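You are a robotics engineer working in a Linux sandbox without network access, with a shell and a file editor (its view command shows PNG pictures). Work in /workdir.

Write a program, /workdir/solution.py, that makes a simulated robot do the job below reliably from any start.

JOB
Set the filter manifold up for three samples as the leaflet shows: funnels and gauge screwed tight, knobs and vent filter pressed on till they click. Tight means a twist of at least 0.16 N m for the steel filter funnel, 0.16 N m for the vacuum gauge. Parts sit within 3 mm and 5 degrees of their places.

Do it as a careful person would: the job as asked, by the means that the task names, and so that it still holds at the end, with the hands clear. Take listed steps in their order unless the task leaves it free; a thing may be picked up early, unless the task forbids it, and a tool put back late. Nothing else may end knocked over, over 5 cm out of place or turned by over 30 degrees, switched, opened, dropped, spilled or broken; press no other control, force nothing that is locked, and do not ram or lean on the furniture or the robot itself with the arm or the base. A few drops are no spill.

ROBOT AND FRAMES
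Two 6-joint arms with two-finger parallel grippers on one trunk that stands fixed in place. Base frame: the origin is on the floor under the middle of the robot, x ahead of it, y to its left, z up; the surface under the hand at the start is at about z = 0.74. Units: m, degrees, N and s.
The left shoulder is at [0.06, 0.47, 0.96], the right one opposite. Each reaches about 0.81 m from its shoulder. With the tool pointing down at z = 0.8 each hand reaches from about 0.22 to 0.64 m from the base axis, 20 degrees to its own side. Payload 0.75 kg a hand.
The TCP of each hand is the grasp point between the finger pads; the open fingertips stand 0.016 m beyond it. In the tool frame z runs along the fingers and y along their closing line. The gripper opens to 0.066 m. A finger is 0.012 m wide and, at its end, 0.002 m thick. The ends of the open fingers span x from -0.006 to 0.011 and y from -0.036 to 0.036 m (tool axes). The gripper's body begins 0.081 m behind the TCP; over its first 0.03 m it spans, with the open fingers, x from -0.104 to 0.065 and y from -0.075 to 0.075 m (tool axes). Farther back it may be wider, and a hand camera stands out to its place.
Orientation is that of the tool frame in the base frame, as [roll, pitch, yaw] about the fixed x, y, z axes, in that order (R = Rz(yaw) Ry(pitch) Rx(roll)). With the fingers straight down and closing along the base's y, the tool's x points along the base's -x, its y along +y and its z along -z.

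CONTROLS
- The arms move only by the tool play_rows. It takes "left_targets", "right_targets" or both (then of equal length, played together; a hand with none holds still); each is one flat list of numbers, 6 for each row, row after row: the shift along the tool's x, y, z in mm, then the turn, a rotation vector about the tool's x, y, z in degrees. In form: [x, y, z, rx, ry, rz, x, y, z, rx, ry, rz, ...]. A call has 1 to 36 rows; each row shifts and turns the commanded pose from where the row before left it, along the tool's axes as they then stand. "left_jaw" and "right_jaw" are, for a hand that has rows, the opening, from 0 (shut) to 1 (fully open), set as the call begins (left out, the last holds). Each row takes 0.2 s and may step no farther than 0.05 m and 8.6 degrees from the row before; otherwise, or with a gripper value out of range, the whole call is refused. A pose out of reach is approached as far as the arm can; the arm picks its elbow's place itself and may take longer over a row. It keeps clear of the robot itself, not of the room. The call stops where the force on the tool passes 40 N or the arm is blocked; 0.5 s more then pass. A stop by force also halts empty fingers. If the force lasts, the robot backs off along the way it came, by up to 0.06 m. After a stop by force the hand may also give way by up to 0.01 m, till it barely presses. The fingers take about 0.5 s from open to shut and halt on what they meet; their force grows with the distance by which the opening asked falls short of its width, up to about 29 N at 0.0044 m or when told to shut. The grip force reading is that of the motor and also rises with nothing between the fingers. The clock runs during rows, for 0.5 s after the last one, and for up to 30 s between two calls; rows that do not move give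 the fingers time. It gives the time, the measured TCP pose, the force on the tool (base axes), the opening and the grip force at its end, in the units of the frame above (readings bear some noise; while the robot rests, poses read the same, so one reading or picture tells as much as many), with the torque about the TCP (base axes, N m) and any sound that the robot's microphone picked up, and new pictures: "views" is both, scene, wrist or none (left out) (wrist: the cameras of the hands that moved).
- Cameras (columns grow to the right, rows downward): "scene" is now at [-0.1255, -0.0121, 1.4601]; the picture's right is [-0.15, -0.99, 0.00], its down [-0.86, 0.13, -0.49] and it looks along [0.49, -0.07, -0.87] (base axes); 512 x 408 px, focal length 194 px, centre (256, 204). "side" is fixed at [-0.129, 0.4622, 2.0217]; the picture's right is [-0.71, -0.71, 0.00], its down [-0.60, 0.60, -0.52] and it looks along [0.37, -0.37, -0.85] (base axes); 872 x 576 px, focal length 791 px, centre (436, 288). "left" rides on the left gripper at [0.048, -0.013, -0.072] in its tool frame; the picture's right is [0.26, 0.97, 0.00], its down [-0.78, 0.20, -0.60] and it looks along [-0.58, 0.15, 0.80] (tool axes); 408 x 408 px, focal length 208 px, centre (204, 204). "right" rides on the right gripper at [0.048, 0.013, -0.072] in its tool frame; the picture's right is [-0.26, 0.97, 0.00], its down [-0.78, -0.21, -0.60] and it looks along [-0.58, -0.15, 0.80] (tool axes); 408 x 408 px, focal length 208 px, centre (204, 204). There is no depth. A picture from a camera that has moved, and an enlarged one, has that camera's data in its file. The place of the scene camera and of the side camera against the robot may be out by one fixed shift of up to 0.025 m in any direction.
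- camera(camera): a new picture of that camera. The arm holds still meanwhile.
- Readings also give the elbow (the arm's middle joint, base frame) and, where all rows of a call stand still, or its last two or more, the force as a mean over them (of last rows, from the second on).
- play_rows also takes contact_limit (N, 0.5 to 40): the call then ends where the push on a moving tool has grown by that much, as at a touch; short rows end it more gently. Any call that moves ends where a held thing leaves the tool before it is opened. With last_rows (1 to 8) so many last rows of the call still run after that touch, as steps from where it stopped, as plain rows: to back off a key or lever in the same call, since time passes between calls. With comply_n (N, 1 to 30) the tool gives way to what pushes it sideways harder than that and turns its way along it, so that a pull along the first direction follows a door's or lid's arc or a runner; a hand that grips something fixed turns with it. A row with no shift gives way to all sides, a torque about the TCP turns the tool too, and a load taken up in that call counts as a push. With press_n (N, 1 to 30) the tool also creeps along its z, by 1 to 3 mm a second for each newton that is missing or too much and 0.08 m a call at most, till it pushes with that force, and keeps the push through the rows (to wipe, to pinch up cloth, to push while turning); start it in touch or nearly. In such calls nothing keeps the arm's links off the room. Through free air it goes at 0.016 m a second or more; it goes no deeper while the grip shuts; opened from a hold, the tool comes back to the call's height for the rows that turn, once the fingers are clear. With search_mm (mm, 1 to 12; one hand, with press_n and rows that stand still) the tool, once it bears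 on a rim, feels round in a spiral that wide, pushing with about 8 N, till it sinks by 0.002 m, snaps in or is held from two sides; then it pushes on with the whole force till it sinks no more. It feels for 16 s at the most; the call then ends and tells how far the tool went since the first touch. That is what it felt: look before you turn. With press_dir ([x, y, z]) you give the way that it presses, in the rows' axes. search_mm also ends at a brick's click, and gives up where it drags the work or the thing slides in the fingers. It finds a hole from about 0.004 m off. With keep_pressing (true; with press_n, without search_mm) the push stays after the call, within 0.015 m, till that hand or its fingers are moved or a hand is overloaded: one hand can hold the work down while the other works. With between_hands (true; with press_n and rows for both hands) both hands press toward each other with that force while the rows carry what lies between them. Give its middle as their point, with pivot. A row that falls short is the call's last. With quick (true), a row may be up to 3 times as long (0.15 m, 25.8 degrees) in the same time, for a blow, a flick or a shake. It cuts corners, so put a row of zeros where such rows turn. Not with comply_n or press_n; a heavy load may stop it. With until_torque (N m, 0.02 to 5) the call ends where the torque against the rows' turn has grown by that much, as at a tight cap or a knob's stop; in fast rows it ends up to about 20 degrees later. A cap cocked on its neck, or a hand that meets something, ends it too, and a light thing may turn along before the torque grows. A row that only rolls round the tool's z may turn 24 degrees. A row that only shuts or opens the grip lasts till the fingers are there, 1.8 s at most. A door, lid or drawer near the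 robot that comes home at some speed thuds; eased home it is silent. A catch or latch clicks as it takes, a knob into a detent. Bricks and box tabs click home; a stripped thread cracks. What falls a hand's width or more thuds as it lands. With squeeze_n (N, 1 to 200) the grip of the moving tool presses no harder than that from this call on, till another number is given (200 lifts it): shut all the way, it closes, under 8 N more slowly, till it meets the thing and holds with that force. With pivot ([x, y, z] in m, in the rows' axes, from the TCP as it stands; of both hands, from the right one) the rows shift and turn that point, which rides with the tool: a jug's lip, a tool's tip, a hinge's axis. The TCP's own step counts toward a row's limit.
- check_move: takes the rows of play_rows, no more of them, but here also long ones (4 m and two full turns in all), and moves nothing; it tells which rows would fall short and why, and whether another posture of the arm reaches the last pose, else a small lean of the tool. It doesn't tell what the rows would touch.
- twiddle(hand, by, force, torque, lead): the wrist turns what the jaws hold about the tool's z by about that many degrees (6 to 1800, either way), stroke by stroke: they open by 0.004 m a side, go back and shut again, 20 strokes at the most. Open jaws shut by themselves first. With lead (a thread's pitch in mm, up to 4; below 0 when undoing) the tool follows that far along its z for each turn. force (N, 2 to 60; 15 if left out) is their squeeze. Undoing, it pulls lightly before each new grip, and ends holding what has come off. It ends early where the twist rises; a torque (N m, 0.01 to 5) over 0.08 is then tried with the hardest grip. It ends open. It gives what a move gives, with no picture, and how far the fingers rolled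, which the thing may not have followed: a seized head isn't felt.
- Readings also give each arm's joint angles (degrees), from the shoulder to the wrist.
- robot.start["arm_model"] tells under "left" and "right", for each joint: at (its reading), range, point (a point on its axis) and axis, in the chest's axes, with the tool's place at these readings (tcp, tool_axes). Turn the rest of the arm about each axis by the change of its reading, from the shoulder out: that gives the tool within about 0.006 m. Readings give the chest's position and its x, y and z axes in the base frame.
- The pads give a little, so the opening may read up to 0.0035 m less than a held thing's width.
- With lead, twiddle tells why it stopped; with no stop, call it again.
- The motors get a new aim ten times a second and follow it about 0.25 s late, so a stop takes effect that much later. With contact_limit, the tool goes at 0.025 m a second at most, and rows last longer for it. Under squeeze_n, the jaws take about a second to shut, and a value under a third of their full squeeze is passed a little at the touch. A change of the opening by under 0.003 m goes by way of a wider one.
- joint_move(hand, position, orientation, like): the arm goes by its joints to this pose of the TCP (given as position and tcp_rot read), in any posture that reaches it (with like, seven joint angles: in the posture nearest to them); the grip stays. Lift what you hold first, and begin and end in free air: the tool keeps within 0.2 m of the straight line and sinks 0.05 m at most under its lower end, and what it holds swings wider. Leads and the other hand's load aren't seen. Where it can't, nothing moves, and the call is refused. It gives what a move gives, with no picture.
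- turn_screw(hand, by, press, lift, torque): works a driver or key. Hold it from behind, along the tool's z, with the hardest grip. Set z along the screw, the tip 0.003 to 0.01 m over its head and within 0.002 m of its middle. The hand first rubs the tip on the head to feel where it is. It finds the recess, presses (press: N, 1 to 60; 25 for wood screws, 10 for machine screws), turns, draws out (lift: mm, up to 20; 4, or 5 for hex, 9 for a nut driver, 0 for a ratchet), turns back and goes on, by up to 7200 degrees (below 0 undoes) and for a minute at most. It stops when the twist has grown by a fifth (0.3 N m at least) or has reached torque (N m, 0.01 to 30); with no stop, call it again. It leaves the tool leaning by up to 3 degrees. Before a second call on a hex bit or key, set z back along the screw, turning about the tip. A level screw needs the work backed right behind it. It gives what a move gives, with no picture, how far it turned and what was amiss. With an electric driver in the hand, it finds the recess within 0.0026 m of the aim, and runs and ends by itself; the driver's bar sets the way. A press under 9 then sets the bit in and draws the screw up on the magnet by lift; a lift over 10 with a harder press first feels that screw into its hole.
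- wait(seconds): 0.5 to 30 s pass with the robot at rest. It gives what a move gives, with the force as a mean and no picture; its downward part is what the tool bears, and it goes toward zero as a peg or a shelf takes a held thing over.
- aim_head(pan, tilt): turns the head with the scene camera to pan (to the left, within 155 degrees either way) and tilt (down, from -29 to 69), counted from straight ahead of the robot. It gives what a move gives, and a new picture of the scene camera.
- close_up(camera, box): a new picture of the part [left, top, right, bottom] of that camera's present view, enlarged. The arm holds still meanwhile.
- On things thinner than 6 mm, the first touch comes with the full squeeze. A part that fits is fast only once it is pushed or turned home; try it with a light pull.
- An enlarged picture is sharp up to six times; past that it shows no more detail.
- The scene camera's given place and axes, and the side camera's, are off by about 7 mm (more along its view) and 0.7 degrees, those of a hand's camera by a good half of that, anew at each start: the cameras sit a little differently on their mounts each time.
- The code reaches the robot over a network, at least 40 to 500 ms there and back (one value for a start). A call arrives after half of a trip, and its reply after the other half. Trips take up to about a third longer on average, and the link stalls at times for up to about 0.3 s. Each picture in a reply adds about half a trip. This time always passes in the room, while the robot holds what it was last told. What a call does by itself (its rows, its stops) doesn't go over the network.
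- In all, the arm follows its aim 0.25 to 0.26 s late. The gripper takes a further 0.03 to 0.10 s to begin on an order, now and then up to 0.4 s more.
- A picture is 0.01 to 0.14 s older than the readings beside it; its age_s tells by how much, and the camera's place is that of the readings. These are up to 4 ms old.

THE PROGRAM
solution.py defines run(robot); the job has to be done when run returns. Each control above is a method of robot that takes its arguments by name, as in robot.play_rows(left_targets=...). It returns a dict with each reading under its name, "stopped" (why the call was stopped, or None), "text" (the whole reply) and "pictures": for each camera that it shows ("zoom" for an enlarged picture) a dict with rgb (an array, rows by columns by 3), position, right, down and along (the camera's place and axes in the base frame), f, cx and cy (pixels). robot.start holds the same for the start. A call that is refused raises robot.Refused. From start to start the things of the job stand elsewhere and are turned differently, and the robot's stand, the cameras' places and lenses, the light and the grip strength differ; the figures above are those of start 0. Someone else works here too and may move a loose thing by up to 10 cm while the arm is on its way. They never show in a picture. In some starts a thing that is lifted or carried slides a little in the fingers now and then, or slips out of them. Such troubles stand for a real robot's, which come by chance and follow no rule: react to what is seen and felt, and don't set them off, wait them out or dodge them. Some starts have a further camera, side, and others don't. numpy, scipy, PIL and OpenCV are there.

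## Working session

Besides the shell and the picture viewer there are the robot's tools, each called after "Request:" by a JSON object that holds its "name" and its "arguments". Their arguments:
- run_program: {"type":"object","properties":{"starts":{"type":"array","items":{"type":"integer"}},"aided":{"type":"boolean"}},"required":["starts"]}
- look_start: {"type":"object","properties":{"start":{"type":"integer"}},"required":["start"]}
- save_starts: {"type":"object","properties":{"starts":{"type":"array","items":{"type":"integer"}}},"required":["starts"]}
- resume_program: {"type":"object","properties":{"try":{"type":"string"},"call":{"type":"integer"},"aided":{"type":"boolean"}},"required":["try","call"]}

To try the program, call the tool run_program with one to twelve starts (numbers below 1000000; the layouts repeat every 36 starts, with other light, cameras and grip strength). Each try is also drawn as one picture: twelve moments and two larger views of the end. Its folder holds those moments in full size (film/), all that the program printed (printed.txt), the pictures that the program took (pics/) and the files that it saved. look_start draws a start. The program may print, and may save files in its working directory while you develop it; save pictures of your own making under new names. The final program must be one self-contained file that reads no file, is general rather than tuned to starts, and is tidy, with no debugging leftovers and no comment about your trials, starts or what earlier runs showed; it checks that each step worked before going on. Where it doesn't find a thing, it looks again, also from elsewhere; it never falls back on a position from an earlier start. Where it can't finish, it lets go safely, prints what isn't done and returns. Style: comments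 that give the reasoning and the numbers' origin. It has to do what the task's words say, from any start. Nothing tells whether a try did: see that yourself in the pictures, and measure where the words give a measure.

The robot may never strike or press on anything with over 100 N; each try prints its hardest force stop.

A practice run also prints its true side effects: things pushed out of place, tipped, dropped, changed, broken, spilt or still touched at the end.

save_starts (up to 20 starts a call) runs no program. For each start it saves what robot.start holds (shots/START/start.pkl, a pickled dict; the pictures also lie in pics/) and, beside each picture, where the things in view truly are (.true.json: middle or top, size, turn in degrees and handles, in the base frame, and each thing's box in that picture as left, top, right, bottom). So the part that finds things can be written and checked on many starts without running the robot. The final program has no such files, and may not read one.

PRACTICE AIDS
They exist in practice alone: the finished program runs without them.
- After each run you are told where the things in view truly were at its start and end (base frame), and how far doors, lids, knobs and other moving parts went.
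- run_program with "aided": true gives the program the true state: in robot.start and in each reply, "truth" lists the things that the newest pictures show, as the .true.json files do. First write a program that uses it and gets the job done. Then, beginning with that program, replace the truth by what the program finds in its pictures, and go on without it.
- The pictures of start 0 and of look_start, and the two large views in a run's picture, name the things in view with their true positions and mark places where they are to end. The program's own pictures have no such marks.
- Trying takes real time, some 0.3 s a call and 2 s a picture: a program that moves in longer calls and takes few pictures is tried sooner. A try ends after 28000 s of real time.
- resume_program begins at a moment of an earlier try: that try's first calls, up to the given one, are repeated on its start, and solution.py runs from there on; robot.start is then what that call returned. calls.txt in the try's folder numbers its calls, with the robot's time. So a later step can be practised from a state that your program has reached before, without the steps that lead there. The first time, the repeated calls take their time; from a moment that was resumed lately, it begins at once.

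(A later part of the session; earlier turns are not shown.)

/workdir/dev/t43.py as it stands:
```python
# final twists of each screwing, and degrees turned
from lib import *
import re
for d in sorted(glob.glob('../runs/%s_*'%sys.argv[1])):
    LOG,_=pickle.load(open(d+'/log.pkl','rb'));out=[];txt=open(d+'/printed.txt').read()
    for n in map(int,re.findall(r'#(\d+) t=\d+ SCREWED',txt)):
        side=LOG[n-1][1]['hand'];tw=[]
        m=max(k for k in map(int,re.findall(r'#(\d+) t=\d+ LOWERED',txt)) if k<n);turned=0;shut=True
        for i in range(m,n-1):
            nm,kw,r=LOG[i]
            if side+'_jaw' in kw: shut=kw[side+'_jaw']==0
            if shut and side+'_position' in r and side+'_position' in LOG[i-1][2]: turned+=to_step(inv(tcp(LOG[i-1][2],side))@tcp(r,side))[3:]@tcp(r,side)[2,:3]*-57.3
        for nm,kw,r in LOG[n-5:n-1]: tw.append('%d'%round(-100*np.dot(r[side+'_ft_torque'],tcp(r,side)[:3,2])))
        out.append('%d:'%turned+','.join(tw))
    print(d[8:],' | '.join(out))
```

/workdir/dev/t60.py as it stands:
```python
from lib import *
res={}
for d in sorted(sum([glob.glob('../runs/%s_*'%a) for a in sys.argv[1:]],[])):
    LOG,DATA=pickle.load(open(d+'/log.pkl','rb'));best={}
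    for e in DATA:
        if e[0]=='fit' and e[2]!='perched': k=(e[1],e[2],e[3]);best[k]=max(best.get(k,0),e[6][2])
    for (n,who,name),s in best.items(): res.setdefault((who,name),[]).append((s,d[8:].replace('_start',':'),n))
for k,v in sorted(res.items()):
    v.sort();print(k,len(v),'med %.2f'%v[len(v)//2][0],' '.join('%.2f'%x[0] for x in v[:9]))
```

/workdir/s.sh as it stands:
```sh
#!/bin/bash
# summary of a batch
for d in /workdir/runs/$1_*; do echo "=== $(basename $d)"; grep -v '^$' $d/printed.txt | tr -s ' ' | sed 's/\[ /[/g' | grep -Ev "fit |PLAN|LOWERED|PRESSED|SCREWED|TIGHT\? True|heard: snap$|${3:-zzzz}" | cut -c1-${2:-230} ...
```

Request:
{"name": "run_program", "arguments": {"starts": [150,151,152,153,154,155,156,157,158,159,160,161], "aided": true}}

```text
start 150: the program ran to its end; ended at 1305 s after 557 calls; force stops 0; side effects: none; picture: runs/029_start150/film.png
truly, at the start (base frame, m): steel filter support middle [0.319, 0.126, 0.746], turned 180.0 degrees; green membrane holder middle [0.249, 0.234, 0.745], turned 124.0 degrees; red seal ring middle [0.293, -0.765, 0.745], turned -141.0 degrees; funnel lid middle [0.503, -0.413, 0.753], turned 106.0 degrees; steel filter support middle [0.326, 0.041, 0.746], turned -58.0 degrees; green membrane holder middle [0.518, 0.057, 0.745], turned -93.0 degrees; red seal ring middle [0.546, -0.541, 0.745], turned 175.0 degrees; funnel lid middle [0.348, -0.681, 0.753], turned 58.0 degrees; steel filter support middle [0.243, 0.126, 0.746], turned 108.0 degrees; green membrane holder middle [0.418, 0.1, 0.745], turned -118.0 degrees; red seal ring middle [0.597, -0.668, 0.745], turned -161.0 degrees; funnel lid middle [0.361, -0.546, 0.753], turned -118.0 degrees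; steel filter funnel middle [0.554, -0.043, 0.786], turned -85.0 degrees; yellow valve knob middle [0.191, -0.742, 0.749], turned -70.0 degrees; steel filter funnel middle [0.254, -0.149, 0.786], turned -30.0 degrees; yellow valve knob middle [0.216, -0.569, 0.749], turned 59.0 degrees
truly, at the end (base frame, m): steel filter support middle [0.386, -0.25, 0.813], turned 120.0 degrees; green membrane holder middle [0.385, -0.344, 0.821], turned 169.0 degrees; red seal ring middle [0.384, -0.345, 0.828], turned -22.0 degrees; funnel lid middle [0.385, -0.345, 0.897], turned 46.0 degrees; steel filter support middle [0.385, -0.154, 0.813], turned -103.0 degrees; green membrane holder middle [0.385, -0.25, 0.821], turned 177.0 degrees; red seal ring middle [0.386, -0.25, 0.828], turned -170.0 degrees; funnel lid middle [0.385, -0.25, 0.897], turned 87.0 degrees; steel filter support middle [0.385, -0.345, 0.813], turned 168.0 degrees; green membrane holder middle [0.386, -0.154, 0.821], turned -43.0 degrees; red seal ring middle [0.386, -0.154, 0.828], turned -86.0 degrees; funnel lid middle [0.385, -0.155, 0.897], turned -104.0 degrees; steel filter funnel middle [0.385, -0.345, 0.844], turned -54.0 degrees; yellow valve knob middle [0.329, -0.155, 0.789], turned 170.0 degrees; steel filter funnel middle [0.385, -0.155, 0.844], turned -90.0 degrees; yellow valve knob middle [0.329, -0.345, 0.789], turned -122.0 degrees

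start 151: the program ran to its end; ended at 1354 s after 558 calls; force stops 0; side effects: none; picture: runs/029_start151/film.png
truly, at the start (base frame, m): steel filter support middle [0.318, 0.192, 0.746], turned 14.0 degrees; green membrane holder middle [0.293, -0.156, 0.745], turned 105.0 degrees; red seal ring middle [0.318, -0.435, 0.745], turned -118.0 degrees; funnel lid middle [0.407, -0.624, 0.753], turned -112.0 degrees; steel filter support middle [0.469, 0.133, 0.746], turned 60.0 degrees; green membrane holder middle [0.565, -0.161, 0.745], turned 16.0 degrees; red seal ring middle [0.619, -0.47, 0.745], turned 114.0 degrees; funnel lid middle [0.595, -0.313, 0.753], turned -146.0 degrees; steel filter support middle [0.282, 0.061, 0.746], turned -92.0 degrees; green membrane holder middle [0.467, 0.218, 0.745], turned 38.0 degrees; red seal ring middle [0.516, -0.555, 0.745], turned 26.0 degrees; funnel lid middle [0.385, -0.723, 0.753], turned 53.0 degrees; steel filter funnel middle [0.564, 0.108, 0.786], turned 114.0 degrees; yellow valve knob middle [0.635, -0.64, 0.749], turned -48.0 degrees; steel filter funnel middle [0.556, 0.215, 0.786], turned -11.0 degrees; yellow valve knob middle [0.261, -0.553, 0.749], turned -166.0 degrees
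truly, at the end (base frame, m): steel filter support middle [0.435, -0.295, 0.813], turned -106.0 degrees; green membrane holder middle [0.435, -0.105, 0.821], turned 151.0 degrees; red seal ring middle [0.435, -0.294, 0.828], turned -43.0 degrees; funnel lid middle [0.435, -0.105, 0.897], turned -82.0 degrees; steel filter support middle [0.434, -0.2, 0.813], turned -45.0 degrees; green membrane holder middle [0.435, -0.2, 0.821], turned 106.0 degrees; red seal ring middle [0.435, -0.105, 0.828], turned 174.0 degrees; funnel lid middle [0.435, -0.296, 0.897], turned 79.0 degrees; steel filter support middle [0.434, -0.105, 0.813], turned -122.0 degrees; green membrane holder middle [0.435, -0.295, 0.821], turned 7.0 degrees; red seal ring middle [0.435, -0.2, 0.828], turned 41.0 degrees; funnel lid middle [0.435, -0.201, 0.897], turned 98.0 degrees; steel filter funnel middle [0.435, -0.295, 0.844], turned 99.0 degrees; yellow valve knob middle [0.379, -0.2, 0.789], turned -33.0 degrees; steel filter funnel middle [0.435, -0.105, 0.844], turned -102.0 degrees; yellow valve knob middle [0.379, -0.295, 0.789], turned -168.0 degrees

start 152: the program ran to its end; ended at 1538 s after 584 calls; force stops 0; side effects: none; picture: runs/029_start152/film.png
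truly, at the start (base frame, m): steel filter support middle [0.484, 0.137, 0.746], turned -145.0 degrees; green membrane holder middle [0.396, 0.272, 0.745], turned 102.0 degrees; red seal ring middle [0.294, -0.432, 0.745], turned -43.0 degrees; funnel lid middle [0.499, -0.808, 0.753], turned -32.0 degrees; steel filter support middle [0.288, -0.019, 0.746], turned 7.0 degrees; green membrane holder middle [0.558, 0.063, 0.745], turned 14.0 degrees; red seal ring middle [0.506, -0.58, 0.745], turned -66.0 degrees; funnel lid middle [0.359, -0.637, 0.753], turned -77.0 degrees; steel filter support middle [0.526, 0.219, 0.746], turned 52.0 degrees; green membrane holder middle [0.255, 0.095, 0.745], turned 113.0 degrees; red seal ring middle [0.299, -0.78, 0.745], turned 152.0 degrees; funnel lid middle [0.686, -0.609, 0.753], turned 130.0 degrees; steel filter funnel middle [0.345, 0.119, 0.786], turned 177.0 degrees; yellow valve knob middle [0.279, -0.535, 0.749], turned -40.0 degrees; steel filter funnel middle [0.615, -0.067, 0.786], turned 17.0 degrees; yellow valve knob middle [0.408, -0.744, 0.749], turned -121.0 degrees
truly, at the end (base frame, m): steel filter support middle [0.435, -0.25, 0.813], turned -130.0 degrees; green membrane holder middle [0.435, -0.155, 0.821], turned 176.0 degrees; red seal ring middle [0.436, -0.344, 0.828], turned 77.0 degrees; funnel lid middle [0.435, -0.249, 0.897], turned -2.0 degrees; steel filter support middle [0.435, -0.155, 0.813], turned 37.0 degrees; green membrane holder middle [0.436, -0.249, 0.821], turned -60.0 degrees; red seal ring middle [0.435, -0.155, 0.828], turned 10.0 degrees; funnel lid middle [0.436, -0.155, 0.897], turned -47.0 degrees; steel filter support middle [0.435, -0.345, 0.813], turned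 68.0 degrees; green membrane holder middle [0.436, -0.344, 0.821], turned 82.0 degrees; red seal ring middle [0.435, -0.25, 0.828], turned -164.0 degrees; funnel lid middle [0.435, -0.345, 0.897], turned -110.0 degrees; steel filter funnel middle [0.435, -0.155, 0.844], turned 102.0 degrees; yellow valve knob middle [0.379, -0.155, 0.789], turned 154.0 degrees; steel filter funnel middle [0.435, -0.345, 0.844], turned 77.0 degrees; yellow valve knob middle [0.379, -0.25, 0.789], turned -92.0 degrees

start 153: the program ran to its end; ended at 1509 s after 548 calls; force stops 0; side effects: none; picture: runs/029_start153/film.png
truly, at the start (base frame, m): steel filter support middle [0.573, -0.047, 0.746], turned -5.0 degrees; green membrane holder middle [0.279, -0.257, 0.745], turned 146.0 degrees; red seal ring middle [0.423, -0.691, 0.745], turned -63.0 degrees; funnel lid middle [0.566, -0.298, 0.753], turned -34.0 degrees; steel filter support middle [0.336, 0.154, 0.746], turned 72.0 degrees; green membrane holder middle [0.603, 0.089, 0.745], turned 6.0 degrees; red seal ring middle [0.684, -0.637, 0.745], turned 6.0 degrees; funnel lid middle [0.514, -0.543, 0.753], turned 174.0 degrees; steel filter support middle [0.269, 0.133, 0.746], turned -84.0 degrees; green membrane holder middle [0.525, 0.231, 0.745], turned 11.0 degrees; red seal ring middle [0.38, -0.517, 0.745], turned 20.0 degrees; funnel lid middle [0.434, -0.786, 0.753], turned 20.0 degrees; steel filter funnel middle [0.352, 0.038, 0.786], turned -91.0 degrees; yellow valve knob middle [0.269, -0.578, 0.749], turned 27.0 degrees; steel filter funnel middle [0.477, 0.113, 0.786], turned -6.0 degrees; yellow valve knob middle [0.354, -0.705, 0.749], turned 88.0 degrees
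truly, at the end (base frame, m): steel filter support middle [0.436, -0.155, 0.813], turned 10.0 degrees; green membrane holder middle [0.436, -0.154, 0.821], turned 176.0 degrees; red seal ring middle [0.436, -0.155, 0.828], turned 42.0 degrees; funnel lid middle [0.435, -0.345, 0.897], turned -109.0 degrees; steel filter support middle [0.435, -0.345, 0.813], turned 18.0 degrees; green membrane holder middle [0.436, -0.344, 0.821], turned -69.0 degrees; red seal ring middle [0.436, -0.344, 0.828], turned 81.0 degrees; funnel lid middle [0.435, -0.155, 0.897], turned 173.0 degrees; steel filter support middle [0.436, -0.25, 0.813], turned -114.0 degrees; red seal ring middle [0.436, -0.25, 0.828], turned 125.0 degrees; funnel lid middle [0.436, -0.25, 0.897], turned 50.0 degrees; steel filter funnel middle [0.435, -0.155, 0.844], turned -76.0 degrees; yellow valve knob middle [0.379, -0.345, 0.789], turned 26.0 degrees; steel filter funnel middle [0.435, -0.345, 0.844], turned -21.0 degrees; yellow valve knob middle [0.379, -0.25, 0.789], turned 102.0 degrees; steel filter funnel middle [0.435, -0.25, 0.844], turned -2.0 degrees

start 154: the program ran to its end; ended at 1321 s after 569 calls; force stops 0; side effects: none; picture: runs/029_start154/film.png
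truly, at the start (base frame, m): steel filter support middle [0.284, 0.002, 0.746], turned 26.0 degrees; green membrane holder middle [0.285, -0.076, 0.745], turned 174.0 degrees; red seal ring middle [0.567, -0.32, 0.745], turned 115.0 degrees; funnel lid middle [0.558, -0.431, 0.753], turned 147.0 degrees; steel filter support middle [0.35, 0.212, 0.746], turned -11.0 degrees; green membrane holder middle [0.465, 0.023, 0.745], turned 109.0 degrees; red seal ring middle [0.29, -0.467, 0.745], turned -17.0 degrees; funnel lid middle [0.327, -0.823, 0.753], turned 94.0 degrees; steel filter support middle [0.33, 0.328, 0.746], turned -62.0 degrees; green membrane holder middle [0.614, 0.01, 0.745], turned -80.0 degrees; red seal ring middle [0.599, -0.623, 0.745], turned 122.0 degrees; funnel lid middle [0.504, -0.693, 0.753], turned -133.0 degrees; steel filter funnel middle [0.465, 0.099, 0.786], turned -90.0 degrees; yellow valve knob middle [0.514, -0.516, 0.749], turned -97.0 degrees; steel filter funnel middle [0.596, -0.112, 0.786], turned 8.0 degrees; yellow valve knob middle [0.251, -0.678, 0.749], turned -133.0 degrees
truly, at the end (base frame, m): steel filter support middle [0.435, -0.155, 0.813], turned -19.0 degrees; green membrane holder middle [0.435, -0.155, 0.821], turned -170.0 degrees; red seal ring middle [0.436, -0.346, 0.828], turned 39.0 degrees; funnel lid middle [0.435, -0.345, 0.897], turned 57.0 degrees; steel filter support middle [0.435, -0.25, 0.813], turned -26.0 degrees; green membrane holder middle [0.435, -0.25, 0.821], turned -175.0 degrees; red seal ring middle [0.435, -0.25, 0.828], turned -15.0 degrees; funnel lid middle [0.434, -0.155, 0.897], turned 139.0 degrees; steel filter support middle [0.435, -0.344, 0.813], turned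 -47.0 degrees; green membrane holder middle [0.435, -0.345, 0.821], turned -34.0 degrees; red seal ring middle [0.436, -0.155, 0.828], turned -163.0 degrees; funnel lid middle [0.435, -0.25, 0.897], turned -103.0 degrees; steel filter funnel middle [0.435, -0.155, 0.844], turned -164.0 degrees; yellow valve knob middle [0.379, -0.25, 0.789], turned -67.0 degrees; steel filter funnel middle [0.435, -0.345, 0.844], turned 53.0 degrees; yellow valve knob middle [0.379, -0.155, 0.789], turned 92.0 degrees

start 155: the program ran to its end; ended at 1396 s after 557 calls; force stops 0; side effects: none; picture: runs/029_start155/film.png
truly, at the start (base frame, m): steel filter support middle [0.349, -0.074, 0.746], turned -22.0 degrees; green membrane holder middle [0.502, 0.129, 0.745], turned 17.0 degrees; red seal ring middle [0.544, -0.549, 0.745], turned -133.0 degrees; funnel lid middle [0.61, -0.378, 0.753], turned 117.0 degrees; steel filter support middle [0.362, 0.061, 0.746], turned -133.0 degrees; green membrane holder middle [0.661, 0.182, 0.745], turned -161.0 degrees; red seal ring middle [0.323, -0.451, 0.745], turned -52.0 degrees; funnel lid middle [0.402, -0.802, 0.753], turned -33.0 degrees; steel filter support middle [0.369, 0.181, 0.746], turned 30.0 degrees; green membrane holder middle [0.62, -0.06, 0.745], turned 118.0 degrees; red seal ring middle [0.337, -0.521, 0.745], turned -5.0 degrees; funnel lid middle [0.426, -0.609, 0.753], turned -113.0 degrees; steel filter funnel middle [0.458, 0.015, 0.786], turned -122.0 degrees; yellow valve knob middle [0.477, -0.758, 0.749], turned -38.0 degrees; steel filter funnel middle [0.588, 0.038, 0.786], turned -151.0 degrees; yellow valve knob middle [0.522, -0.683, 0.749], turned 176.0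 degrees
truly, at the end (base frame, m): steel filter support middle [0.485, -0.155, 0.813], turned -112.0 degrees; green membrane holder middle [0.485, -0.251, 0.821], turned 167.0 degrees; red seal ring middle [0.485, -0.155, 0.828], turned -59.0 degrees; funnel lid middle [0.485, -0.345, 0.897], turned 177.0 degrees; steel filter support middle [0.485, -0.25, 0.813], turned -149.0 degrees; green membrane holder middle [0.485, -0.155, 0.821], turned -176.0 degrees; red seal ring middle [0.485, -0.345, 0.828], turned 22.0 degrees; funnel lid middle [0.485, -0.155, 0.897], turned 11.0 degrees; steel filter support middle [0.484, -0.345, 0.813], turned -16.0 degrees; green membrane holder middle [0.485, -0.345, 0.821], turned 162.0 degrees; red seal ring middle [0.485, -0.25, 0.828], turned 54.0 degrees; funnel lid middle [0.485, -0.25, 0.897], turned -99.0 degrees; steel filter funnel middle [0.485, -0.155, 0.844], turned -168.0 degrees; yellow valve knob middle [0.429, -0.345, 0.789], turned -39.0 degrees; steel filter funnel middle [0.485, -0.345, 0.844], turned -153.0 degrees; yellow valve knob middle [0.429, -0.25, 0.789], turned -167.0 degrees

start 156: the program ran to its end; ended at 1543 s after 668 calls; force stops 0; side effects: none; picture: runs/029_start156/film.png
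truly, at the start (base frame, m): steel filter support middle [0.346, -0.1, 0.746], turned -172.0 degrees; green membrane holder middle [0.641, -0.11, 0.745], turned -120.0 degrees; red seal ring middle [0.603, -0.253, 0.745], turned 111.0 degrees; funnel lid middle [0.55, -0.455, 0.753], turned -34.0 degrees; steel filter support middle [0.368, 0.204, 0.746], turned -143.0 degrees; green membrane holder middle [0.382, 0.378, 0.745], turned 28.0 degrees; red seal ring middle [0.338, -0.18, 0.745], turned 174.0 degrees; funnel lid middle [0.312, -0.446, 0.753], turned 9.0 degrees; steel filter support middle [0.38, 0.131, 0.746], turned 177.0 degrees; green membrane holder middle [0.504, 0.195, 0.745], turned 125.0 degrees; red seal ring middle [0.439, -0.609, 0.745], turned -60.0 degrees; funnel lid middle [0.565, -0.664, 0.753], turned -165.0 degrees; steel filter funnel middle [0.591, 0.136, 0.786], turned -63.0 degrees; yellow valve knob middle [0.63, -0.443, 0.749], turned -25.0 degrees; steel filter funnel middle [0.493, 0.108, 0.786], turned -104.0 degrees; yellow valve knob middle [0.623, -0.329, 0.749], turned 65.0 degrees
truly, at the end (base frame, m): steel filter support middle [0.485, -0.055, 0.813], turned -157.0 degrees; green membrane holder middle [0.485, -0.245, 0.821], turned -76.0 degrees; red seal ring middle [0.485, -0.245, 0.828], turned -114.0 degrees; funnel lid middle [0.485, -0.055, 0.897], turned -19.0 degrees; steel filter support middle [0.485, -0.15, 0.813], turned 157.0 degrees; green membrane holder middle [0.485, -0.055, 0.821], turned 28.0 degrees; red seal ring middle [0.485, -0.055, 0.828], turned -171.0 degrees; funnel lid middle [0.485, -0.15, 0.897], turned 9.0 degrees; steel filter support middle [0.485, -0.245, 0.813], turned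 -108.0 degrees; green membrane holder middle [0.485, -0.15, 0.821], turned 80.0 degrees; red seal ring middle [0.485, -0.15, 0.828], turned -30.0 degrees; funnel lid middle [0.485, -0.245, 0.897], turned -135.0 degrees; steel filter funnel middle [0.485, -0.245, 0.844], turned -78.0 degrees; yellow valve knob middle [0.429, -0.055, 0.789], turned 155.0 degrees; steel filter funnel middle [0.485, -0.055, 0.844], turned -74.0 degrees; yellow valve knob middle [0.429, -0.15, 0.789], turned 111.0 degrees

start 157: the program ran to its end; ended at 1361 s after 576 calls; force stops 0; side effects: none; picture: runs/029_start157/film.png
truly, at the start (base frame, m): steel filter support middle [0.491, 0.099, 0.746], turned 5.0 degrees; green membrane holder middle [0.23, -0.194, 0.745], turned 14.0 degrees; red seal ring middle [0.442, -0.691, 0.745], turned 3.0 degrees; funnel lid middle [0.327, -0.718, 0.753], turned -10.0 degrees; steel filter support middle [0.255, 0.063, 0.746], turned -71.0 degrees; green membrane holder middle [0.384, 0.184, 0.745], turned -100.0 degrees; red seal ring middle [0.397, -0.819, 0.745], turned 80.0 degrees; funnel lid middle [0.397, -0.594, 0.753], turned 143.0 degrees; steel filter support middle [0.415, 0.285, 0.746], turned -133.0 degrees; green membrane holder middle [0.267, 0.171, 0.745], turned -35.0 degrees; red seal ring middle [0.503, -0.377, 0.745], turned 24.0 degrees; funnel lid middle [0.501, -0.798, 0.753], turned -70.0 degrees; steel filter funnel middle [0.578, 0.015, 0.786], turned -103.0 degrees; yellow valve knob middle [0.234, -0.477, 0.749], turned 115.0 degrees; steel filter funnel middle [0.582, 0.131, 0.786], turned 60.0 degrees; yellow valve knob middle [0.511, -0.643, 0.749], turned 108.0 degrees
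truly, at the end (base frame, m): steel filter support middle [0.385, -0.345, 0.813], turned -85.0 degrees; green membrane holder middle [0.385, -0.154, 0.821], turned -105.0 degrees; red seal ring middle [0.385, -0.153, 0.828], turned 94.0 degrees; funnel lid middle [0.385, -0.155, 0.897], turned 35.0 degrees; steel filter support middle [0.385, -0.154, 0.813], turned 169.0 degrees; green membrane holder middle [0.385, -0.249, 0.821], turned 125.0 degrees; red seal ring middle [0.384, -0.25, 0.828], turned 126.0 degrees; funnel lid middle [0.385, -0.25, 0.897], turned 159.0 degrees; steel filter support middle [0.385, -0.25, 0.813], turned 77.0 degrees; green membrane holder middle [0.386, -0.345, 0.821], turned -140.0 degrees; red seal ring middle [0.386, -0.346, 0.828], turned 149.0 degrees; funnel lid middle [0.385, -0.345, 0.897], turned -25.0 degrees; steel filter funnel middle [0.385, -0.345, 0.844], turned -103.0 degrees; yellow valve knob middle [0.329, -0.345, 0.789], turned -65.0 degrees; steel filter funnel middle [0.385, -0.25, 0.844], turned 16.0 degrees; yellow valve knob middle [0.329, -0.155, 0.789], turned -58.0 degrees

start 158: the program ran to its end; ended at 1360 s after 590 calls; force stops 0; side effects: none; picture: runs/029_start158/film.png
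truly, at the start (base frame, m): steel filter support middle [0.357, 0.067, 0.746], turned 152.0 degrees; green membrane holder middle [0.305, 0.311, 0.745], turned -85.0 degrees; red seal ring middle [0.297, -0.672, 0.745], turned -30.0 degrees; funnel lid middle [0.498, -0.562, 0.753], turned -22.0 degrees; steel filter support middle [0.315, -0.088, 0.746], turned 21.0 degrees; green membrane holder middle [0.581, 0.217, 0.745], turned -23.0 degrees; red seal ring middle [0.417, -0.731, 0.745], turned -122.0 degrees; funnel lid middle [0.559, -0.393, 0.753], turned -57.0 degrees; steel filter support middle [0.368, 0.153, 0.746], turned -154.0 degrees; green membrane holder middle [0.493, 0.231, 0.745], turned -62.0 degrees; red seal ring middle [0.386, -0.616, 0.745], turned -32.0 degrees; funnel lid middle [0.595, -0.602, 0.753], turned -65.0 degrees; steel filter funnel middle [0.465, 0.134, 0.786], turned -115.0 degrees; yellow valve knob middle [0.357, -0.479, 0.749], turned -16.0 degrees; steel filter funnel middle [0.425, 0.328, 0.786], turned -39.0 degrees; yellow valve knob middle [0.329, -0.41, 0.749], turned 164.0 degrees
truly, at the end (base frame, m): steel filter support middle [0.435, -0.2, 0.813], turned 47.0 degrees; green membrane holder middle [0.435, -0.2, 0.821], turned -39.0 degrees; red seal ring middle [0.436, -0.105, 0.828], turned 76.0 degrees; funnel lid middle [0.435, -0.2, 0.897], turned -6.0 degrees; steel filter support middle [0.436, -0.105, 0.813], turned 96.0 degrees; green membrane holder middle [0.436, -0.105, 0.821], turned -9.0 degrees; red seal ring middle [0.434, -0.295, 0.828], turned -2.0 degrees; funnel lid middle [0.435, -0.295, 0.897], turned 79.0 degrees; steel filter support middle [0.436, -0.295, 0.813], turned 155.0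 degrees; green membrane holder middle [0.435, -0.295, 0.821], turned -121.0 degrees; red seal ring middle [0.435, -0.2, 0.828], turned -2.0 degrees; funnel lid middle [0.434, -0.105, 0.897], turned -49.0 degrees; steel filter funnel middle [0.435, -0.105, 0.844], turned 171.0 degrees; yellow valve knob middle [0.379, -0.105, 0.789], turned 165.0 degrees; steel filter funnel middle [0.435, -0.2, 0.844], turned -83.0 degrees; yellow valve knob middle [0.379, -0.2, 0.789], turned 150.0 degrees

start 159: the program ran to its end; ended at 1225 s after 523 calls; force stops 0; side effects: none; picture: runs/029_start159/film.png
truly, at the start (base frame, m): steel filter support middle [0.3, 0.055, 0.746], turned -141.0 degrees; green membrane holder middle [0.399, 0.04, 0.745], turned 70.0 degrees; red seal ring middle [0.345, -0.767, 0.745], turned 63.0 degrees; funnel lid middle [0.576, -0.32, 0.753], turned -168.0 degrees; steel filter support middle [0.324, -0.128, 0.746], turned 169.0 degrees; green membrane holder middle [0.568, 0.01, 0.745], turned 36.0 degrees; red seal ring middle [0.495, -0.731, 0.745], turned 77.0 degrees; funnel lid middle [0.587, -0.61, 0.753], turned 21.0 degrees; steel filter support middle [0.485, 0.091, 0.746], turned -149.0 degrees; green membrane holder middle [0.578, 0.274, 0.745], turned -68.0 degrees; red seal ring middle [0.339, -0.69, 0.745], turned -82.0 degrees; funnel lid middle [0.381, -0.549, 0.753], turned -109.0 degrees; steel filter funnel middle [0.301, 0.141, 0.786], turned 23.0 degrees; yellow valve knob middle [0.251, -0.474, 0.749], turned 59.0 degrees; steel filter funnel middle [0.298, -0.044, 0.786], turned 57.0 degrees; yellow valve knob middle [0.255, -0.139, 0.749], turned 177.0 degrees
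truly, at the end (base frame, m): steel filter support middle [0.435, -0.25, 0.813], turned 129.0 degrees; green membrane holder middle [0.435, -0.155, 0.821], turned 115.0 degrees; red seal ring middle [0.435, -0.25, 0.828], turned 123.0 degrees; funnel lid middle [0.434, -0.345, 0.897], turned -63.0 degrees; steel filter support middle [0.435, -0.155, 0.813], turned 94.0 degrees; green membrane holder middle [0.435, -0.345, 0.821], turned -145.0 degrees; red seal ring middle [0.436, -0.155, 0.828], turned 167.0 degrees; funnel lid middle [0.435, -0.25, 0.897], turned 36.0 degrees; steel filter support middle [0.435, -0.345, 0.813], turned 150.0 degrees; green membrane holder middle [0.435, -0.25, 0.821], turned -98.0 degrees; red seal ring middle [0.435, -0.346, 0.828], turned 52.0 degrees; funnel lid middle [0.435, -0.154, 0.897], turned -94.0 degrees; steel filter funnel middle [0.435, -0.345, 0.844], turned 38.0 degrees; yellow valve knob middle [0.379, -0.25, 0.789], turned -151.0 degrees; steel filter funnel middle [0.435, -0.155, 0.844], turned -3.0 degrees; yellow valve knob middle [0.379, -0.345, 0.789], turned 148.0 degrees

start 160: the program ran to its end; ended at 1458 s after 546 calls; force stops 0; side effects: none; picture: runs/029_start160/film.png
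truly, at the start (base frame, m): steel filter support middle [0.383, 0.227, 0.746], turned -75.0 degrees; green membrane holder middle [0.504, 0.18, 0.745], turned 162.0 degrees; red seal ring middle [0.55, -0.241, 0.745], turned -129.0 degrees; funnel lid middle [0.465, -0.584, 0.753], turned 176.0 degrees; steel filter support middle [0.514, 0.106, 0.746], turned 34.0 degrees; green membrane holder middle [0.518, 0.259, 0.745], turned 86.0 degrees; red seal ring middle [0.323, -0.629, 0.745], turned -154.0 degrees; funnel lid middle [0.564, -0.734, 0.753], turned 14.0 degrees; steel filter support middle [0.315, -0.12, 0.746], turned -156.0 degrees; green membrane holder middle [0.288, 0.097, 0.745], turned 172.0 degrees; red seal ring middle [0.645, -0.437, 0.745], turned -137.0 degrees; funnel lid middle [0.373, -0.524, 0.753], turned 66.0 degrees; steel filter funnel middle [0.563, 0.017, 0.786], turned -97.0 degrees; yellow valve knob middle [0.407, -0.758, 0.749], turned 164.0 degrees; steel filter funnel middle [0.374, 0.351, 0.786], turned -120.0 degrees; yellow valve knob middle [0.293, -0.373, 0.749], turned 45.0 degrees
truly, at the end (base frame, m): steel filter support middle [0.435, -0.2, 0.813], turned 150.0 degrees; green membrane holder middle [0.435, -0.2, 0.821], turned -33.0 degrees; red seal ring middle [0.435, -0.2, 0.828], turned -69.0 degrees; funnel lid middle [0.435, -0.105, 0.897], turned -154.0 degrees; steel filter support middle [0.435, -0.295, 0.813], turned 4.0 degrees; green membrane holder middle [0.435, -0.295, 0.821], turned -4.0 degrees; red seal ring middle [0.435, -0.105, 0.828], turned -64.0 degrees; funnel lid middle [0.435, -0.2, 0.897], turned 43.0 degrees; steel filter support middle [0.435, -0.105, 0.813], turned -96.0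 degrees; green membrane holder middle [0.435, -0.105, 0.821], turned 171.0 degrees; red seal ring middle [0.435, -0.294, 0.828], turned 44.0 degrees; funnel lid middle [0.434, -0.295, 0.897], turned 66.0 degrees; steel filter funnel middle [0.435, -0.295, 0.844], turned -128.0 degrees; yellow valve knob middle [0.379, -0.2, 0.789], turned -166.0 degrees; steel filter funnel middle [0.435, -0.105, 0.844], turned 134.0 degrees; yellow valve knob middle [0.379, -0.295, 0.789], turned -45.0 degrees

start 161: the program ran to its end; ended at 1521 s after 656 calls; force stops 0; side effects: none; picture: runs/029_start161/film.png
truly, at the start (base frame, m): steel filter support middle [0.367, -0.166, 0.746], turned 44.0 degrees; green membrane holder middle [0.48, 0.012, 0.745], turned 179.0 degrees; red seal ring middle [0.496, -0.641, 0.745], turned -17.0 degrees; funnel lid middle [0.61, -0.596, 0.753], turned 77.0 degrees; steel filter support middle [0.439, 0.21, 0.746], turned 120.0 degrees; green membrane holder middle [0.577, 0.147, 0.745], turned -100.0 degrees; red seal ring middle [0.317, -0.725, 0.745], turned 58.0 degrees; funnel lid middle [0.317, -0.633, 0.753], turned 128.0 degrees; steel filter support middle [0.399, 0.067, 0.746], turned 89.0 degrees; green membrane holder middle [0.321, -0.006, 0.745], turned 116.0 degrees; red seal ring middle [0.465, -0.81, 0.745], turned -33.0 degrees; funnel lid middle [0.377, -0.54, 0.753], turned 154.0 degrees; steel filter funnel middle [0.484, 0.113, 0.786], turned -23.0 degrees; yellow valve knob middle [0.586, -0.524, 0.749], turned -8.0 degrees; steel filter funnel middle [0.613, -0.106, 0.786], turned 13.0 degrees; yellow valve knob middle [0.498, -0.555, 0.749], turned 111.0 degrees
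truly, at the end (base frame, m): steel filter support middle [0.485, -0.154, 0.813], turned 104.0 degrees; green membrane holder middle [0.485, -0.345, 0.821], turned 59.0 degrees; red seal ring middle [0.485, -0.25, 0.828], turned 13.0 degrees; funnel lid middle [0.486, -0.25, 0.897], turned 96.0 degrees; steel filter support middle [0.485, -0.345, 0.813], turned 0.0 degrees; green membrane holder middle [0.484, -0.25, 0.821], turned -73.0 degrees; red seal ring middle [0.485, -0.344, 0.828], turned -152.0 degrees; funnel lid middle [0.485, -0.155, 0.897], turned 137.0 degrees; steel filter support middle [0.485, -0.25, 0.813], turned 14.0 degrees; green membrane holder middle [0.486, -0.155, 0.821], turned 115.0 degrees; red seal ring middle [0.485, -0.155, 0.828], turned 73.0 degrees; funnel lid middle [0.485, -0.345, 0.897], turned 54.0 degrees; steel filter funnel middle [0.485, -0.25, 0.844], turned -68.0 degrees; yellow valve knob middle [0.429, -0.345, 0.789], turned 51.0 degrees; steel filter funnel middle [0.485, -0.345, 0.844], turned 110.0 degrees; yellow valve knob middle [0.429, -0.25, 0.789], turned 111.0 degrees
```

```bash
cd /workdir; cp -r src /tmp/src_029; ./s.sh 029 120 "STOP|^real|missing" 16; cd dev; python t43.py 029; python t60.py 029
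```

```text
=== 029_start150
The manifold is set up for three samples.
=== 029_start151
The manifold is set up for three samples.
=== 029_start152
The manifold is set up for three samples.
=== 029_start153
Setback: the filter support is not where it was.
#136 t=394 CLEAR []
The manifold is set up for three samples.
=== 029_start154
The manifold is set up for three samples.
=== 029_start155
Setback: the valve knob is not where it was.
#16 t=80 CLEAR []
The manifold is set up for three samples.
=== 029_start156
Setback: the right hand was stopped: stopped in row 22 (right hand): the held thing left the tool; the commanded pose is
#220 t=531 CLEAR [('r', [460.0, -138.0, 852.0], 0.0)]
Setback: the left hand was stopped: stopped in row 12 (left hand): the held thing left the tool; the commanded pose is n
#298 t=695 CLEAR [('l', [352.0, 172.0, 790.0], 0.0)]
The manifold is set up for three samples.
=== 029_start157
The manifold is set up for three samples.
=== 029_start158
Setback: the filter support is not where it was.
#186 t=439 CLEAR []
The manifold is set up for three samples.
=== 029_start159
The manifold is set up for three samples.
=== 029_start160
Setback: the vent filter is not where it was.
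#110 t=329 CLEAR []
The manifold is set up for three samples.
=== 029_start161
Setback: the membrane holder is not where it was.
#233 t=569 CLEAR []
Setback: the right hand was stopped: stopped in row 10 (right hand): the held thing left the tool; the commanded pose is
#495 t=1202 CLEAR [('r', [457.0, -586.0, 860.0], 0.0)]
Setback: the right hand was stopped: stopped in row 16 (right hand): the held thing left the tool; the commanded pose is
#556 t=1338 CLEAR [('r', [355.0, -352.0, 834.0], 0.0)]
Setback: the funnel lid is not where it was.
#569 t=1355 CLEAR []
Setback: the right hand was stopped: stopped in row 14 (right hand): the held thing left the tool; the commanded pose is
#620 t=1452 CLEAR [('r', [359.0, -387.0, 874.0], 0.0)]
The manifold is set up for three samples.
029_start150 1078:24,29,38,49 | 721:27,31,34,46 | 733:12,31,33,52 | 733:30,18,38,50
029_start151 1079:22,29,35,57 | 735:-6,-4,-9,57 | 722:22,31,33,53 | 733:34,16,36,41
029_start152 1088:28,35,42,33 | 741:31,33,45,53 | 744:36,43,6,27 | 727:30,32,42,49
029_start153 1089:30,35,26,47 | 736:16,34,33,50 | 727:28,33,33,51 | 727:24,28,30,51
029_start154 1082:22,32,32,64 | 741:39,37,18,46 | 721:28,32,34,53 | 729:15,26,34,57
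029_start155 1087:27,32,35,53 | 727:22,31,40,45 | 734:28,35,40,50 | 748:44,41,21,33
029_start156 1075:20,27,32,46 | 721:17,28,28,51 | 734:34,26,32,53 | 734:31,20,34,64
029_start157 1083:21,35,32,46 | 728:25,32,40,48 | 735:23,30,36,61 | 732:15,25,34,46
029_start158 1081:22,34,38,46 | 726:30,36,45,52 | 727:27,34,34,61 | 739:39,30,20,56
029_start159 1087:34,33,42,35 | 735:12,32,34,50 | 743:33,36,43,17 | 722:25,29,33,48
029_start160 1083:25,33,34,63 | 730:25,33,34,52 | 728:22,27,36,47 | 735:24,33,38,46
029_start161 1085:27,31,45,53 | 749:-1,-3,-1,53 | 722:21,29,29,49 | 741:17,32,36,45
('find_camera', '') 24 med 0.89 0.79 0.79 0.80 0.81 0.83 0.84 0.85 0.86 0.87
('inspect', 'funnel') 36 med 0.66 0.57 0.57 0.58 0.59 0.61 0.61 0.62 0.62 0.62
('inspect', 'gauge') 12 med 0.85 0.63 0.79 0.80 0.81 0.83 0.84 0.85 0.88 0.88
('inspect', 'holder') 37 med 0.75 0.49 0.64 0.66 0.66 0.67 0.67 0.68 0.69 0.69
('inspect', 'knob') 36 med 0.93 0.83 0.86 0.87 0.88 0.88 0.88 0.88 0.88 0.90
('inspect', 'lid') 37 med 0.78 0.58 0.72 0.72 0.73 0.74 0.74 0.74 0.75 0.75
('inspect', 'ring') 36 med 0.87 0.69 0.73 0.79 0.80 0.80 0.81 0.82 0.83 0.83
('inspect', 'support') 37 med 0.67 0.49 0.53 0.55 0.55 0.57 0.59 0.61 0.61 0.61
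('inspect', 'vent') 12 med 0.86 0.68 0.78 0.81 0.82 0.83 0.83 0.86 0.86 0.87
('look', 'funnel') 104 med 0.64 0.51 0.54 0.55 0.55 0.55 0.56 0.56 0.56 0.57
('look', 'gauge') 24 med 0.72 0.67 0.67 0.68 0.68 0.68 0.69 0.70 0.71 0.71
('look', 'holder') 100 med 0.76 0.63 0.63 0.63 0.63 0.64 0.66 0.67 0.68 0.68
('look', 'knob') 72 med 0.79 0.63 0.64 0.65 0.66 0.66 0.67 0.67 0.68 0.68
('look', 'lid') 76 med 0.70 0.57 0.60 0.61 0.61 0.61 0.63 0.63 0.63 0.63
('look', 'ring') 72 med 0.84 0.63 0.63 0.64 0.67 0.67 0.70 0.72 0.72 0.72
('look', 'support') 91 med 0.69 0.52 0.55 0.56 0.56 0.56 0.57 0.58 0.59 0.59
('look', 'vent') 24 med 0.80 0.65 0.66 0.66 0.67 0.74 0.76 0.77 0.77 0.79
('sight_manifold', '') 755 med 0.67 0.50 0.51 0.52 0.52 0.52 0.53 0.54 0.54 0.54
('sight_part', 'funnel') 138 med 0.66 0.58 0.58 0.59 0.59 0.59 0.59 0.59 0.59 0.59
('sight_part', 'gauge') 24 med 0.83 0.69 0.70 0.75 0.76 0.78 0.80 0.80 0.82 0.82
('sight_part', 'holder') 123 med 0.82 0.45 0.45 0.67 0.68 0.71 0.71 0.72 0.73 0.73
('sight_part', 'knob') 73 med 0.94 0.02 0.81 0.83 0.88 0.89 0.89 0.89 0.89 0.89
('sight_part', 'lid') 77 med 0.84 0.02 0.74 0.75 0.75 0.76 0.77 0.77 0.79 0.79
('sight_part', 'ring') 72 med 0.93 0.80 0.81 0.84 0.86 0.86 0.87 0.87 0.87 0.87
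('sight_part', 'support') 114 med 0.74 0.04 0.08 0.59 0.61 0.62 0.62 0.62 0.62 0.64
('sight_part', 'vent') 25 med 0.86 0.01 0.82 0.82 0.83 0.83 0.84 0.84 0.85 0.85
```

```bash
cd /workdir && grep -n "sight_part holder sh 0.45" runs/029_*/printed.txt; grep -v '^$' runs/029_start161/printed.txt | awk '/#495/,/#625/' | grep -v "sight_manifold\|look " | cut -c1-150; grep -v '^$' runs/029_start156/printed.txt | awk '/#298/,/#340/' | cut -c1-150 | head -40
```

```text
runs/029_start161/printed.txt:146:   #233 fit sight_part holder sh 0.45 n 89 sur 2.3 [ 5.5  8.8 -2.7 -0.1 -0.2  0.1]
runs/029_start161/printed.txt:158:   #254 fit sight_part holder sh 0.45 n 90 sur 1.9 [ 3.4  9.8 -0.4 -0.1 -0.1  0. ]
   #495 t=1202 play_rows: STOP stopped in row 10 (right hand): the held thing left the tool; the commanded pose is now the measured one
Setback: the right hand was stopped: stopped in row 10 (right hand): the held thing left the tool; the commanded pose is now the measured one.
#495 t=1202 CLEAR [('r', [457.0, -586.0, 860.0], 0.0)]
#506 t=1211 PLAN funnel cost 4.8 R0 yaw -75->135 [ 518.8 -666.1]  
   #508 fit sight_part funnel sh 0.65 n 162 sur 1.8 [1.  2.8 1.6 0.2 0.1 0. ]
   #510 fit sight_part funnel sh 0.66 n 207 sur 0.7 [-0.1  0.2  0.   0.1  0.1  0. ]
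   PLAN view yaw 90 cost 5.7
#523 t=1251 LOWERED funnel off [ 0.8 -1.1  6.4] lean 0.4 w 54.8 g 21 F [0.9, -0.7, 7.6] tw -0.00
#546 t=1317 SCREWED off [-0.  -0.3 -1.9] lean 0.1 w 54.8 g 15 F [-0.9, -0.1, 0.3] tw 0.04
   #549 fit inspect funnel sh 0.62 n 159 sur 0.3 [ 0.1  0.3  0.3  0.2 -0.2 -0.3]
   #549 fit perched funnel sh 0.63 n 162 sur 1.3 [ 0.4  1.1 -3.5  0.6 -0.4  0.3]
#549 t=1321 PLAN lid cost 3.2 R0 yaw -15->30 [ 373. -516.]  
   #551 fit sight_part lid sh 0.90 n 151 sur 0.6 [-1.   1.1  0.4  0.1  0.  -0. ]
   #553 fit sight_part lid sh 0.82 n 153 sur 0.5 [ 0.   0.1  0.2 -0.  -0.1 -0. ]
   PLAN view yaw 0 cost 3.1
   #556 t=1338 play_rows: STOP stopped in row 16 (right hand): the held thing left the tool; the commanded pose is now the measured one
Setback: the right hand was stopped: stopped in row 16 (right hand): the held thing left the tool; the commanded pose is now the measured one.
#556 t=1338 CLEAR [('r', [355.0, -352.0, 834.0], 0.0)]
#567 t=1348 PLAN lid cost 3.2 R0 yaw -60->45 [ 312.8 -608.3]  
   #569 fit sight_part lid sh 0.02 n 3 sur 1.3 [ 1.8 -6.2  0.1 -0.  -0.   0. ]
Setback: the funnel lid is not where it was.
#569 t=1355 CLEAR []
#577 t=1360 PLAN lid cost 3.2 R0 yaw 45->45 [ 314.3 -517.8]  
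   #579 fit sight_part lid sh 0.93 n 156 sur 0.3 [-0.8 -0.3  0.  -0.   0.1  0. ]
   #581 fit sight_part lid sh 0.81 n 151 sur 0.5 [ 0.1  0.3  0.2  0.1 -0.1 -0. ]
   PLAN view yaw 45 cost 3.2
#593 t=1397 LOWERED lid off [0.2 0.  0.5] lean 0.0 w 15.4 g 22 F [-2.4, -1.8, -0.5] tw 0.02
   #596 fit inspect lid sh 0.82 n 140 sur 0.4 [ 0.2  0.  -0.6  0.2 -0.2 -0. ]
   #596 fit perched lid sh 0.82 n 137 sur 1.5 [ 0.2  0.  -4.5  0.1 -0.2  0. ]
#596 t=1401 PLAN lid cost 3.2 R0 yaw -15->30 [ 605.6 -571.9]  
   #598 fit sight_part lid sh 0.90 n 150 sur 1.5 [ 0.5  1.5  1.4  0.1  0.  -0. ]
   #600 fit sight_part lid sh 0.84 n 155 sur 0.5 [-0.   0.1 -0.1 -0.  -0.1  0. ]
   PLAN view yaw 0 cost 2.7
#610 t=1431 LOWERED lid off [ 0.5 -0.2  0.6] lean 0.1 w 15.1 g 22 F [0.7, 0.1, 0.1] tw 0.02
   #613 fit inspect lid sh 0.81 n 139 sur 0.3 [ 0.5 -0.  -0.   0.1  0.   0. ]
   #613 fit perched lid sh 0.81 n 140 sur 1.3 [ 0.4 -0.  -4.   0.1  0.1  0. ]
#613 t=1435 PLAN lid cost 3.2 R0 yaw -15->15 [ 358.7 -434.1]  
   #615 fit sight_part lid sh 0.89 n 150 sur 0.4 [-1.   1.  -0.   0.1 -0.  -0. ]
   #617 fit sight_part lid sh 0.77 n 145 sur 0.5 [-0.4 -0.2  0.3 -0.  -0.  -0. ]
   PLAN view yaw 0 cost 2.9
   #620 t=1452 play_rows: STOP stopped in row 14 (right hand): the held thing left the tool; the commanded pose is now the measured one
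Setback: the right hand was stopped: stopped in row 14 (right hand): the held thing left the tool; the commanded pose is now the measured one.
#620 t=1452 CLEAR [('r', [359.0, -387.0, 874.0], 0.0)]
#631 missing ['lid']
   #633 fit inspect lid sh 0.58 n 95 sur 1.7 [ 0.3 -0.1 -2.5 -0.3  0.7 -0. ]
   #633 fit perched lid sh 0.58 n 93 sur 2.2 [ 0.4 -0.1 -6.7 -0.3  0.4 -0.3]
#633 missing ['lid']
#635 missing ['lid']
#637 t=1482 PLAN lid cost 3.2 R0 yaw 45->45 [ 336.7 -415.6]  
   #639 fit sight_part lid sh 0.95 n 158 sur 0.5 [ 0.9 -1.5 -0.2  0.   0.1  0. ]
   #641 fit sight_part lid sh 0.82 n 152 sur 0.6 [ 0.5  0.1  0.3  0.1 -0.  -0. ]
   PLAN view yaw -60 cost 3.3
#651 t=1511 LOWERED lid off [0.3 0.1 0.9] lean 0.1 w 15.4 g 22 F [0.3, 0.0, 0.1] tw -0.02
   #654 fit inspect lid sh 0.75 n 126 sur 0.3 [-0.2 -0.1 -0.3  0.3  0.3  0. ]
   #654 fit perched lid sh 0.75 n 126 sur 1.4 [-0.2 -0.  -4.2  0.3  0.3 -0. ]
The manifold is set up for three samples.
real 1816 cpu 172 robot 1520.4 calls 656
   #298 t=695 play_rows: STOP stopped in row 12 (left hand): the held thing left the tool; the commanded pose is now the measured one
Setback: the left hand was stopped: stopped in row 12 (left hand): the held thing left the tool; the commanded pose is now the measured one.
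#298 t=695 CLEAR [('l', [352.0, 172.0, 790.0], 0.0)]
#309 t=705 PLAN holder cost 7.8 L0 yaw -60->-60 [369.2 334.3] via [270.   52.8] 
   #311 fit sight_part holder sh 0.80 n 144 sur 0.5 [ 1.5  1.   0.3  0.   0.1 -0. ]
   #313 fit sight_part holder sh 0.85 n 182 sur 0.5 [ 0.3 -0.2 -0.2 -0.   0.1  0. ]
   #318 fit look holder sh 0.85 n 169 sur 0.4 [ 0.1  0.1  0.4  0.3  0.3 -0. ]
#321 t=735 PLAN holder cost 4.6 R12 yaw 60->60 [270.   52.8]  
   #325 fit sight_part holder sh 0.82 n 145 sur 0.8 [-0.1 -1.8  0.8  0.  -0.   0. ]
   #327 fit sight_part holder sh 0.88 n 184 sur 3.1 [ 0.3  1.   1.7  0.2 -0.1  0. ]
   PLAN view yaw 60 cost 3.8
   #331 fit look holder sh 0.79 n 151 sur 1.6 [-1.5  0.2 -1.6 -0.1  0.2 -0. ]
   #331 fit sight_manifold  sh 0.67 n 453 sur 1.7 [-0.3 -0.6 -0.7 -0.2  0.2  0.2]
   #333 fit look holder sh 0.84 n 159 sur 0.2 [-0.1 -0.   0.1 -0.1  0.2 -0. ]
   #333 fit sight_manifold  sh 0.69 n 468 sur 0.7 [-0.3 -0.3  0.  -0.   0.   0. ]
#336 t=770 LOWERED holder off [0.  0.5 0.4] lean 0.1 w 42.6 g 34 F [-0.8, 0.2, 3.6] tw -0.04
   #339 fit sight_manifold  sh 0.70 n 484 sur 0.4 [-0.2  0.   0.1 -0.   0.   0. ]
   #339 fit inspect holder sh 0.73 n 134 sur 0.4 [ 0.4  0.3  0.3 -0.   0.2 -0. ]
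   #339 fit perched holder sh 0.71 n 132 sur 1.3 [ 0.3  0.3 -3.7  0.   0.3 -1.6]
#339 t=773 PLAN holder cost 7.3 L12 yaw -75->-60 [475. 207.] via [270.   52.7] 
   #342 fit sight_part holder sh 0.79 n 146 sur 0.7 [ 1.4  0.5  0.1 -0.2 -0.   0. ]
   #344 fit sight_part holder sh 0.85 n 188 sur 0.9 [ 0.2 -0.3 -0.2 -0.2 -0.1  0. ]
   #348 fit look holder sh 0.72 n 143 sur 0.7 [-1.   0.  -0.2  0.   0.4 -0. ]
#351 t=805 PLAN holder cost 3.2 R0 yaw 60->30 [270.   52.7]  
   #355 fit sight_part holder sh 0.81 n 140 sur 1.0 [ 1.8 -1.4  1.   0.  -0.   0. ]
   #357 fit sight_part holder sh 0.83 n 170 sur 0.2 [-0.  0. -0. -0.  0. -0.]
   PLAN view yaw 0 cost 2.6
   #361 fit look holder sh 0.76 n 142 sur 0.4 [-0.1  0.1  0.3  0.2  0.2 -0. ]
   #361 fit sight_manifold  sh 0.65 n 878 sur 1.3 [-0.8  0.9  0.3  0.   0.3 -0. ]
   #363 fit look holder sh 0.77 n 145 sur 0.2 [ 0.   0.1  0.   0.2 -0.1  0. ]
   #363 fit sight_manifold  sh 0.67 n 843 sur 0.6 [-0.1 -0.2 -0.  -0.1  0.1  0. ]
#366 t=842 LOWERED holder off [-0.3  0.  -0.2] lean 0.2 w 42.6 g 32 F [-0.2, -0.6, 2.7] tw 0.06
   #369 fit sight_manifold  sh 0.67 n 853 sur 0.7 [-0.3  0.1  0.1 -0.   0.1  0. ]
   #369 fit inspect holder sh 0.78 n 137 sur 0.8 [-0.3  0.   0.2  1.5  0.3  0. ]
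   #369 fit perched holder sh 0.78 n 136 sur 1.3 [-0.4  0.2 -3.6  2.2  0.3 -0.5]
#369 t=845 PLAN holder cost 9.7 R30 yaw 30->-30 [611.6 -98.3]  
   #371 fit sight_part holder sh 0.83 n 155 sur 0.9 [-1.   0.3 -0.9  0.1 -0.   0. ]
   #373 fit sight_part holder sh 0.87 n 185 sur 0.5 [-0.3  0.2 -0.1  0.  -0.1 -0. ]
   PLAN view yaw 75 cost 7.2
   #383 fit look holder sh 0.68 n 131 sur 0.7 [ 0.8  0.1 -0.2 -0.2 -0.1 -0. ]
```

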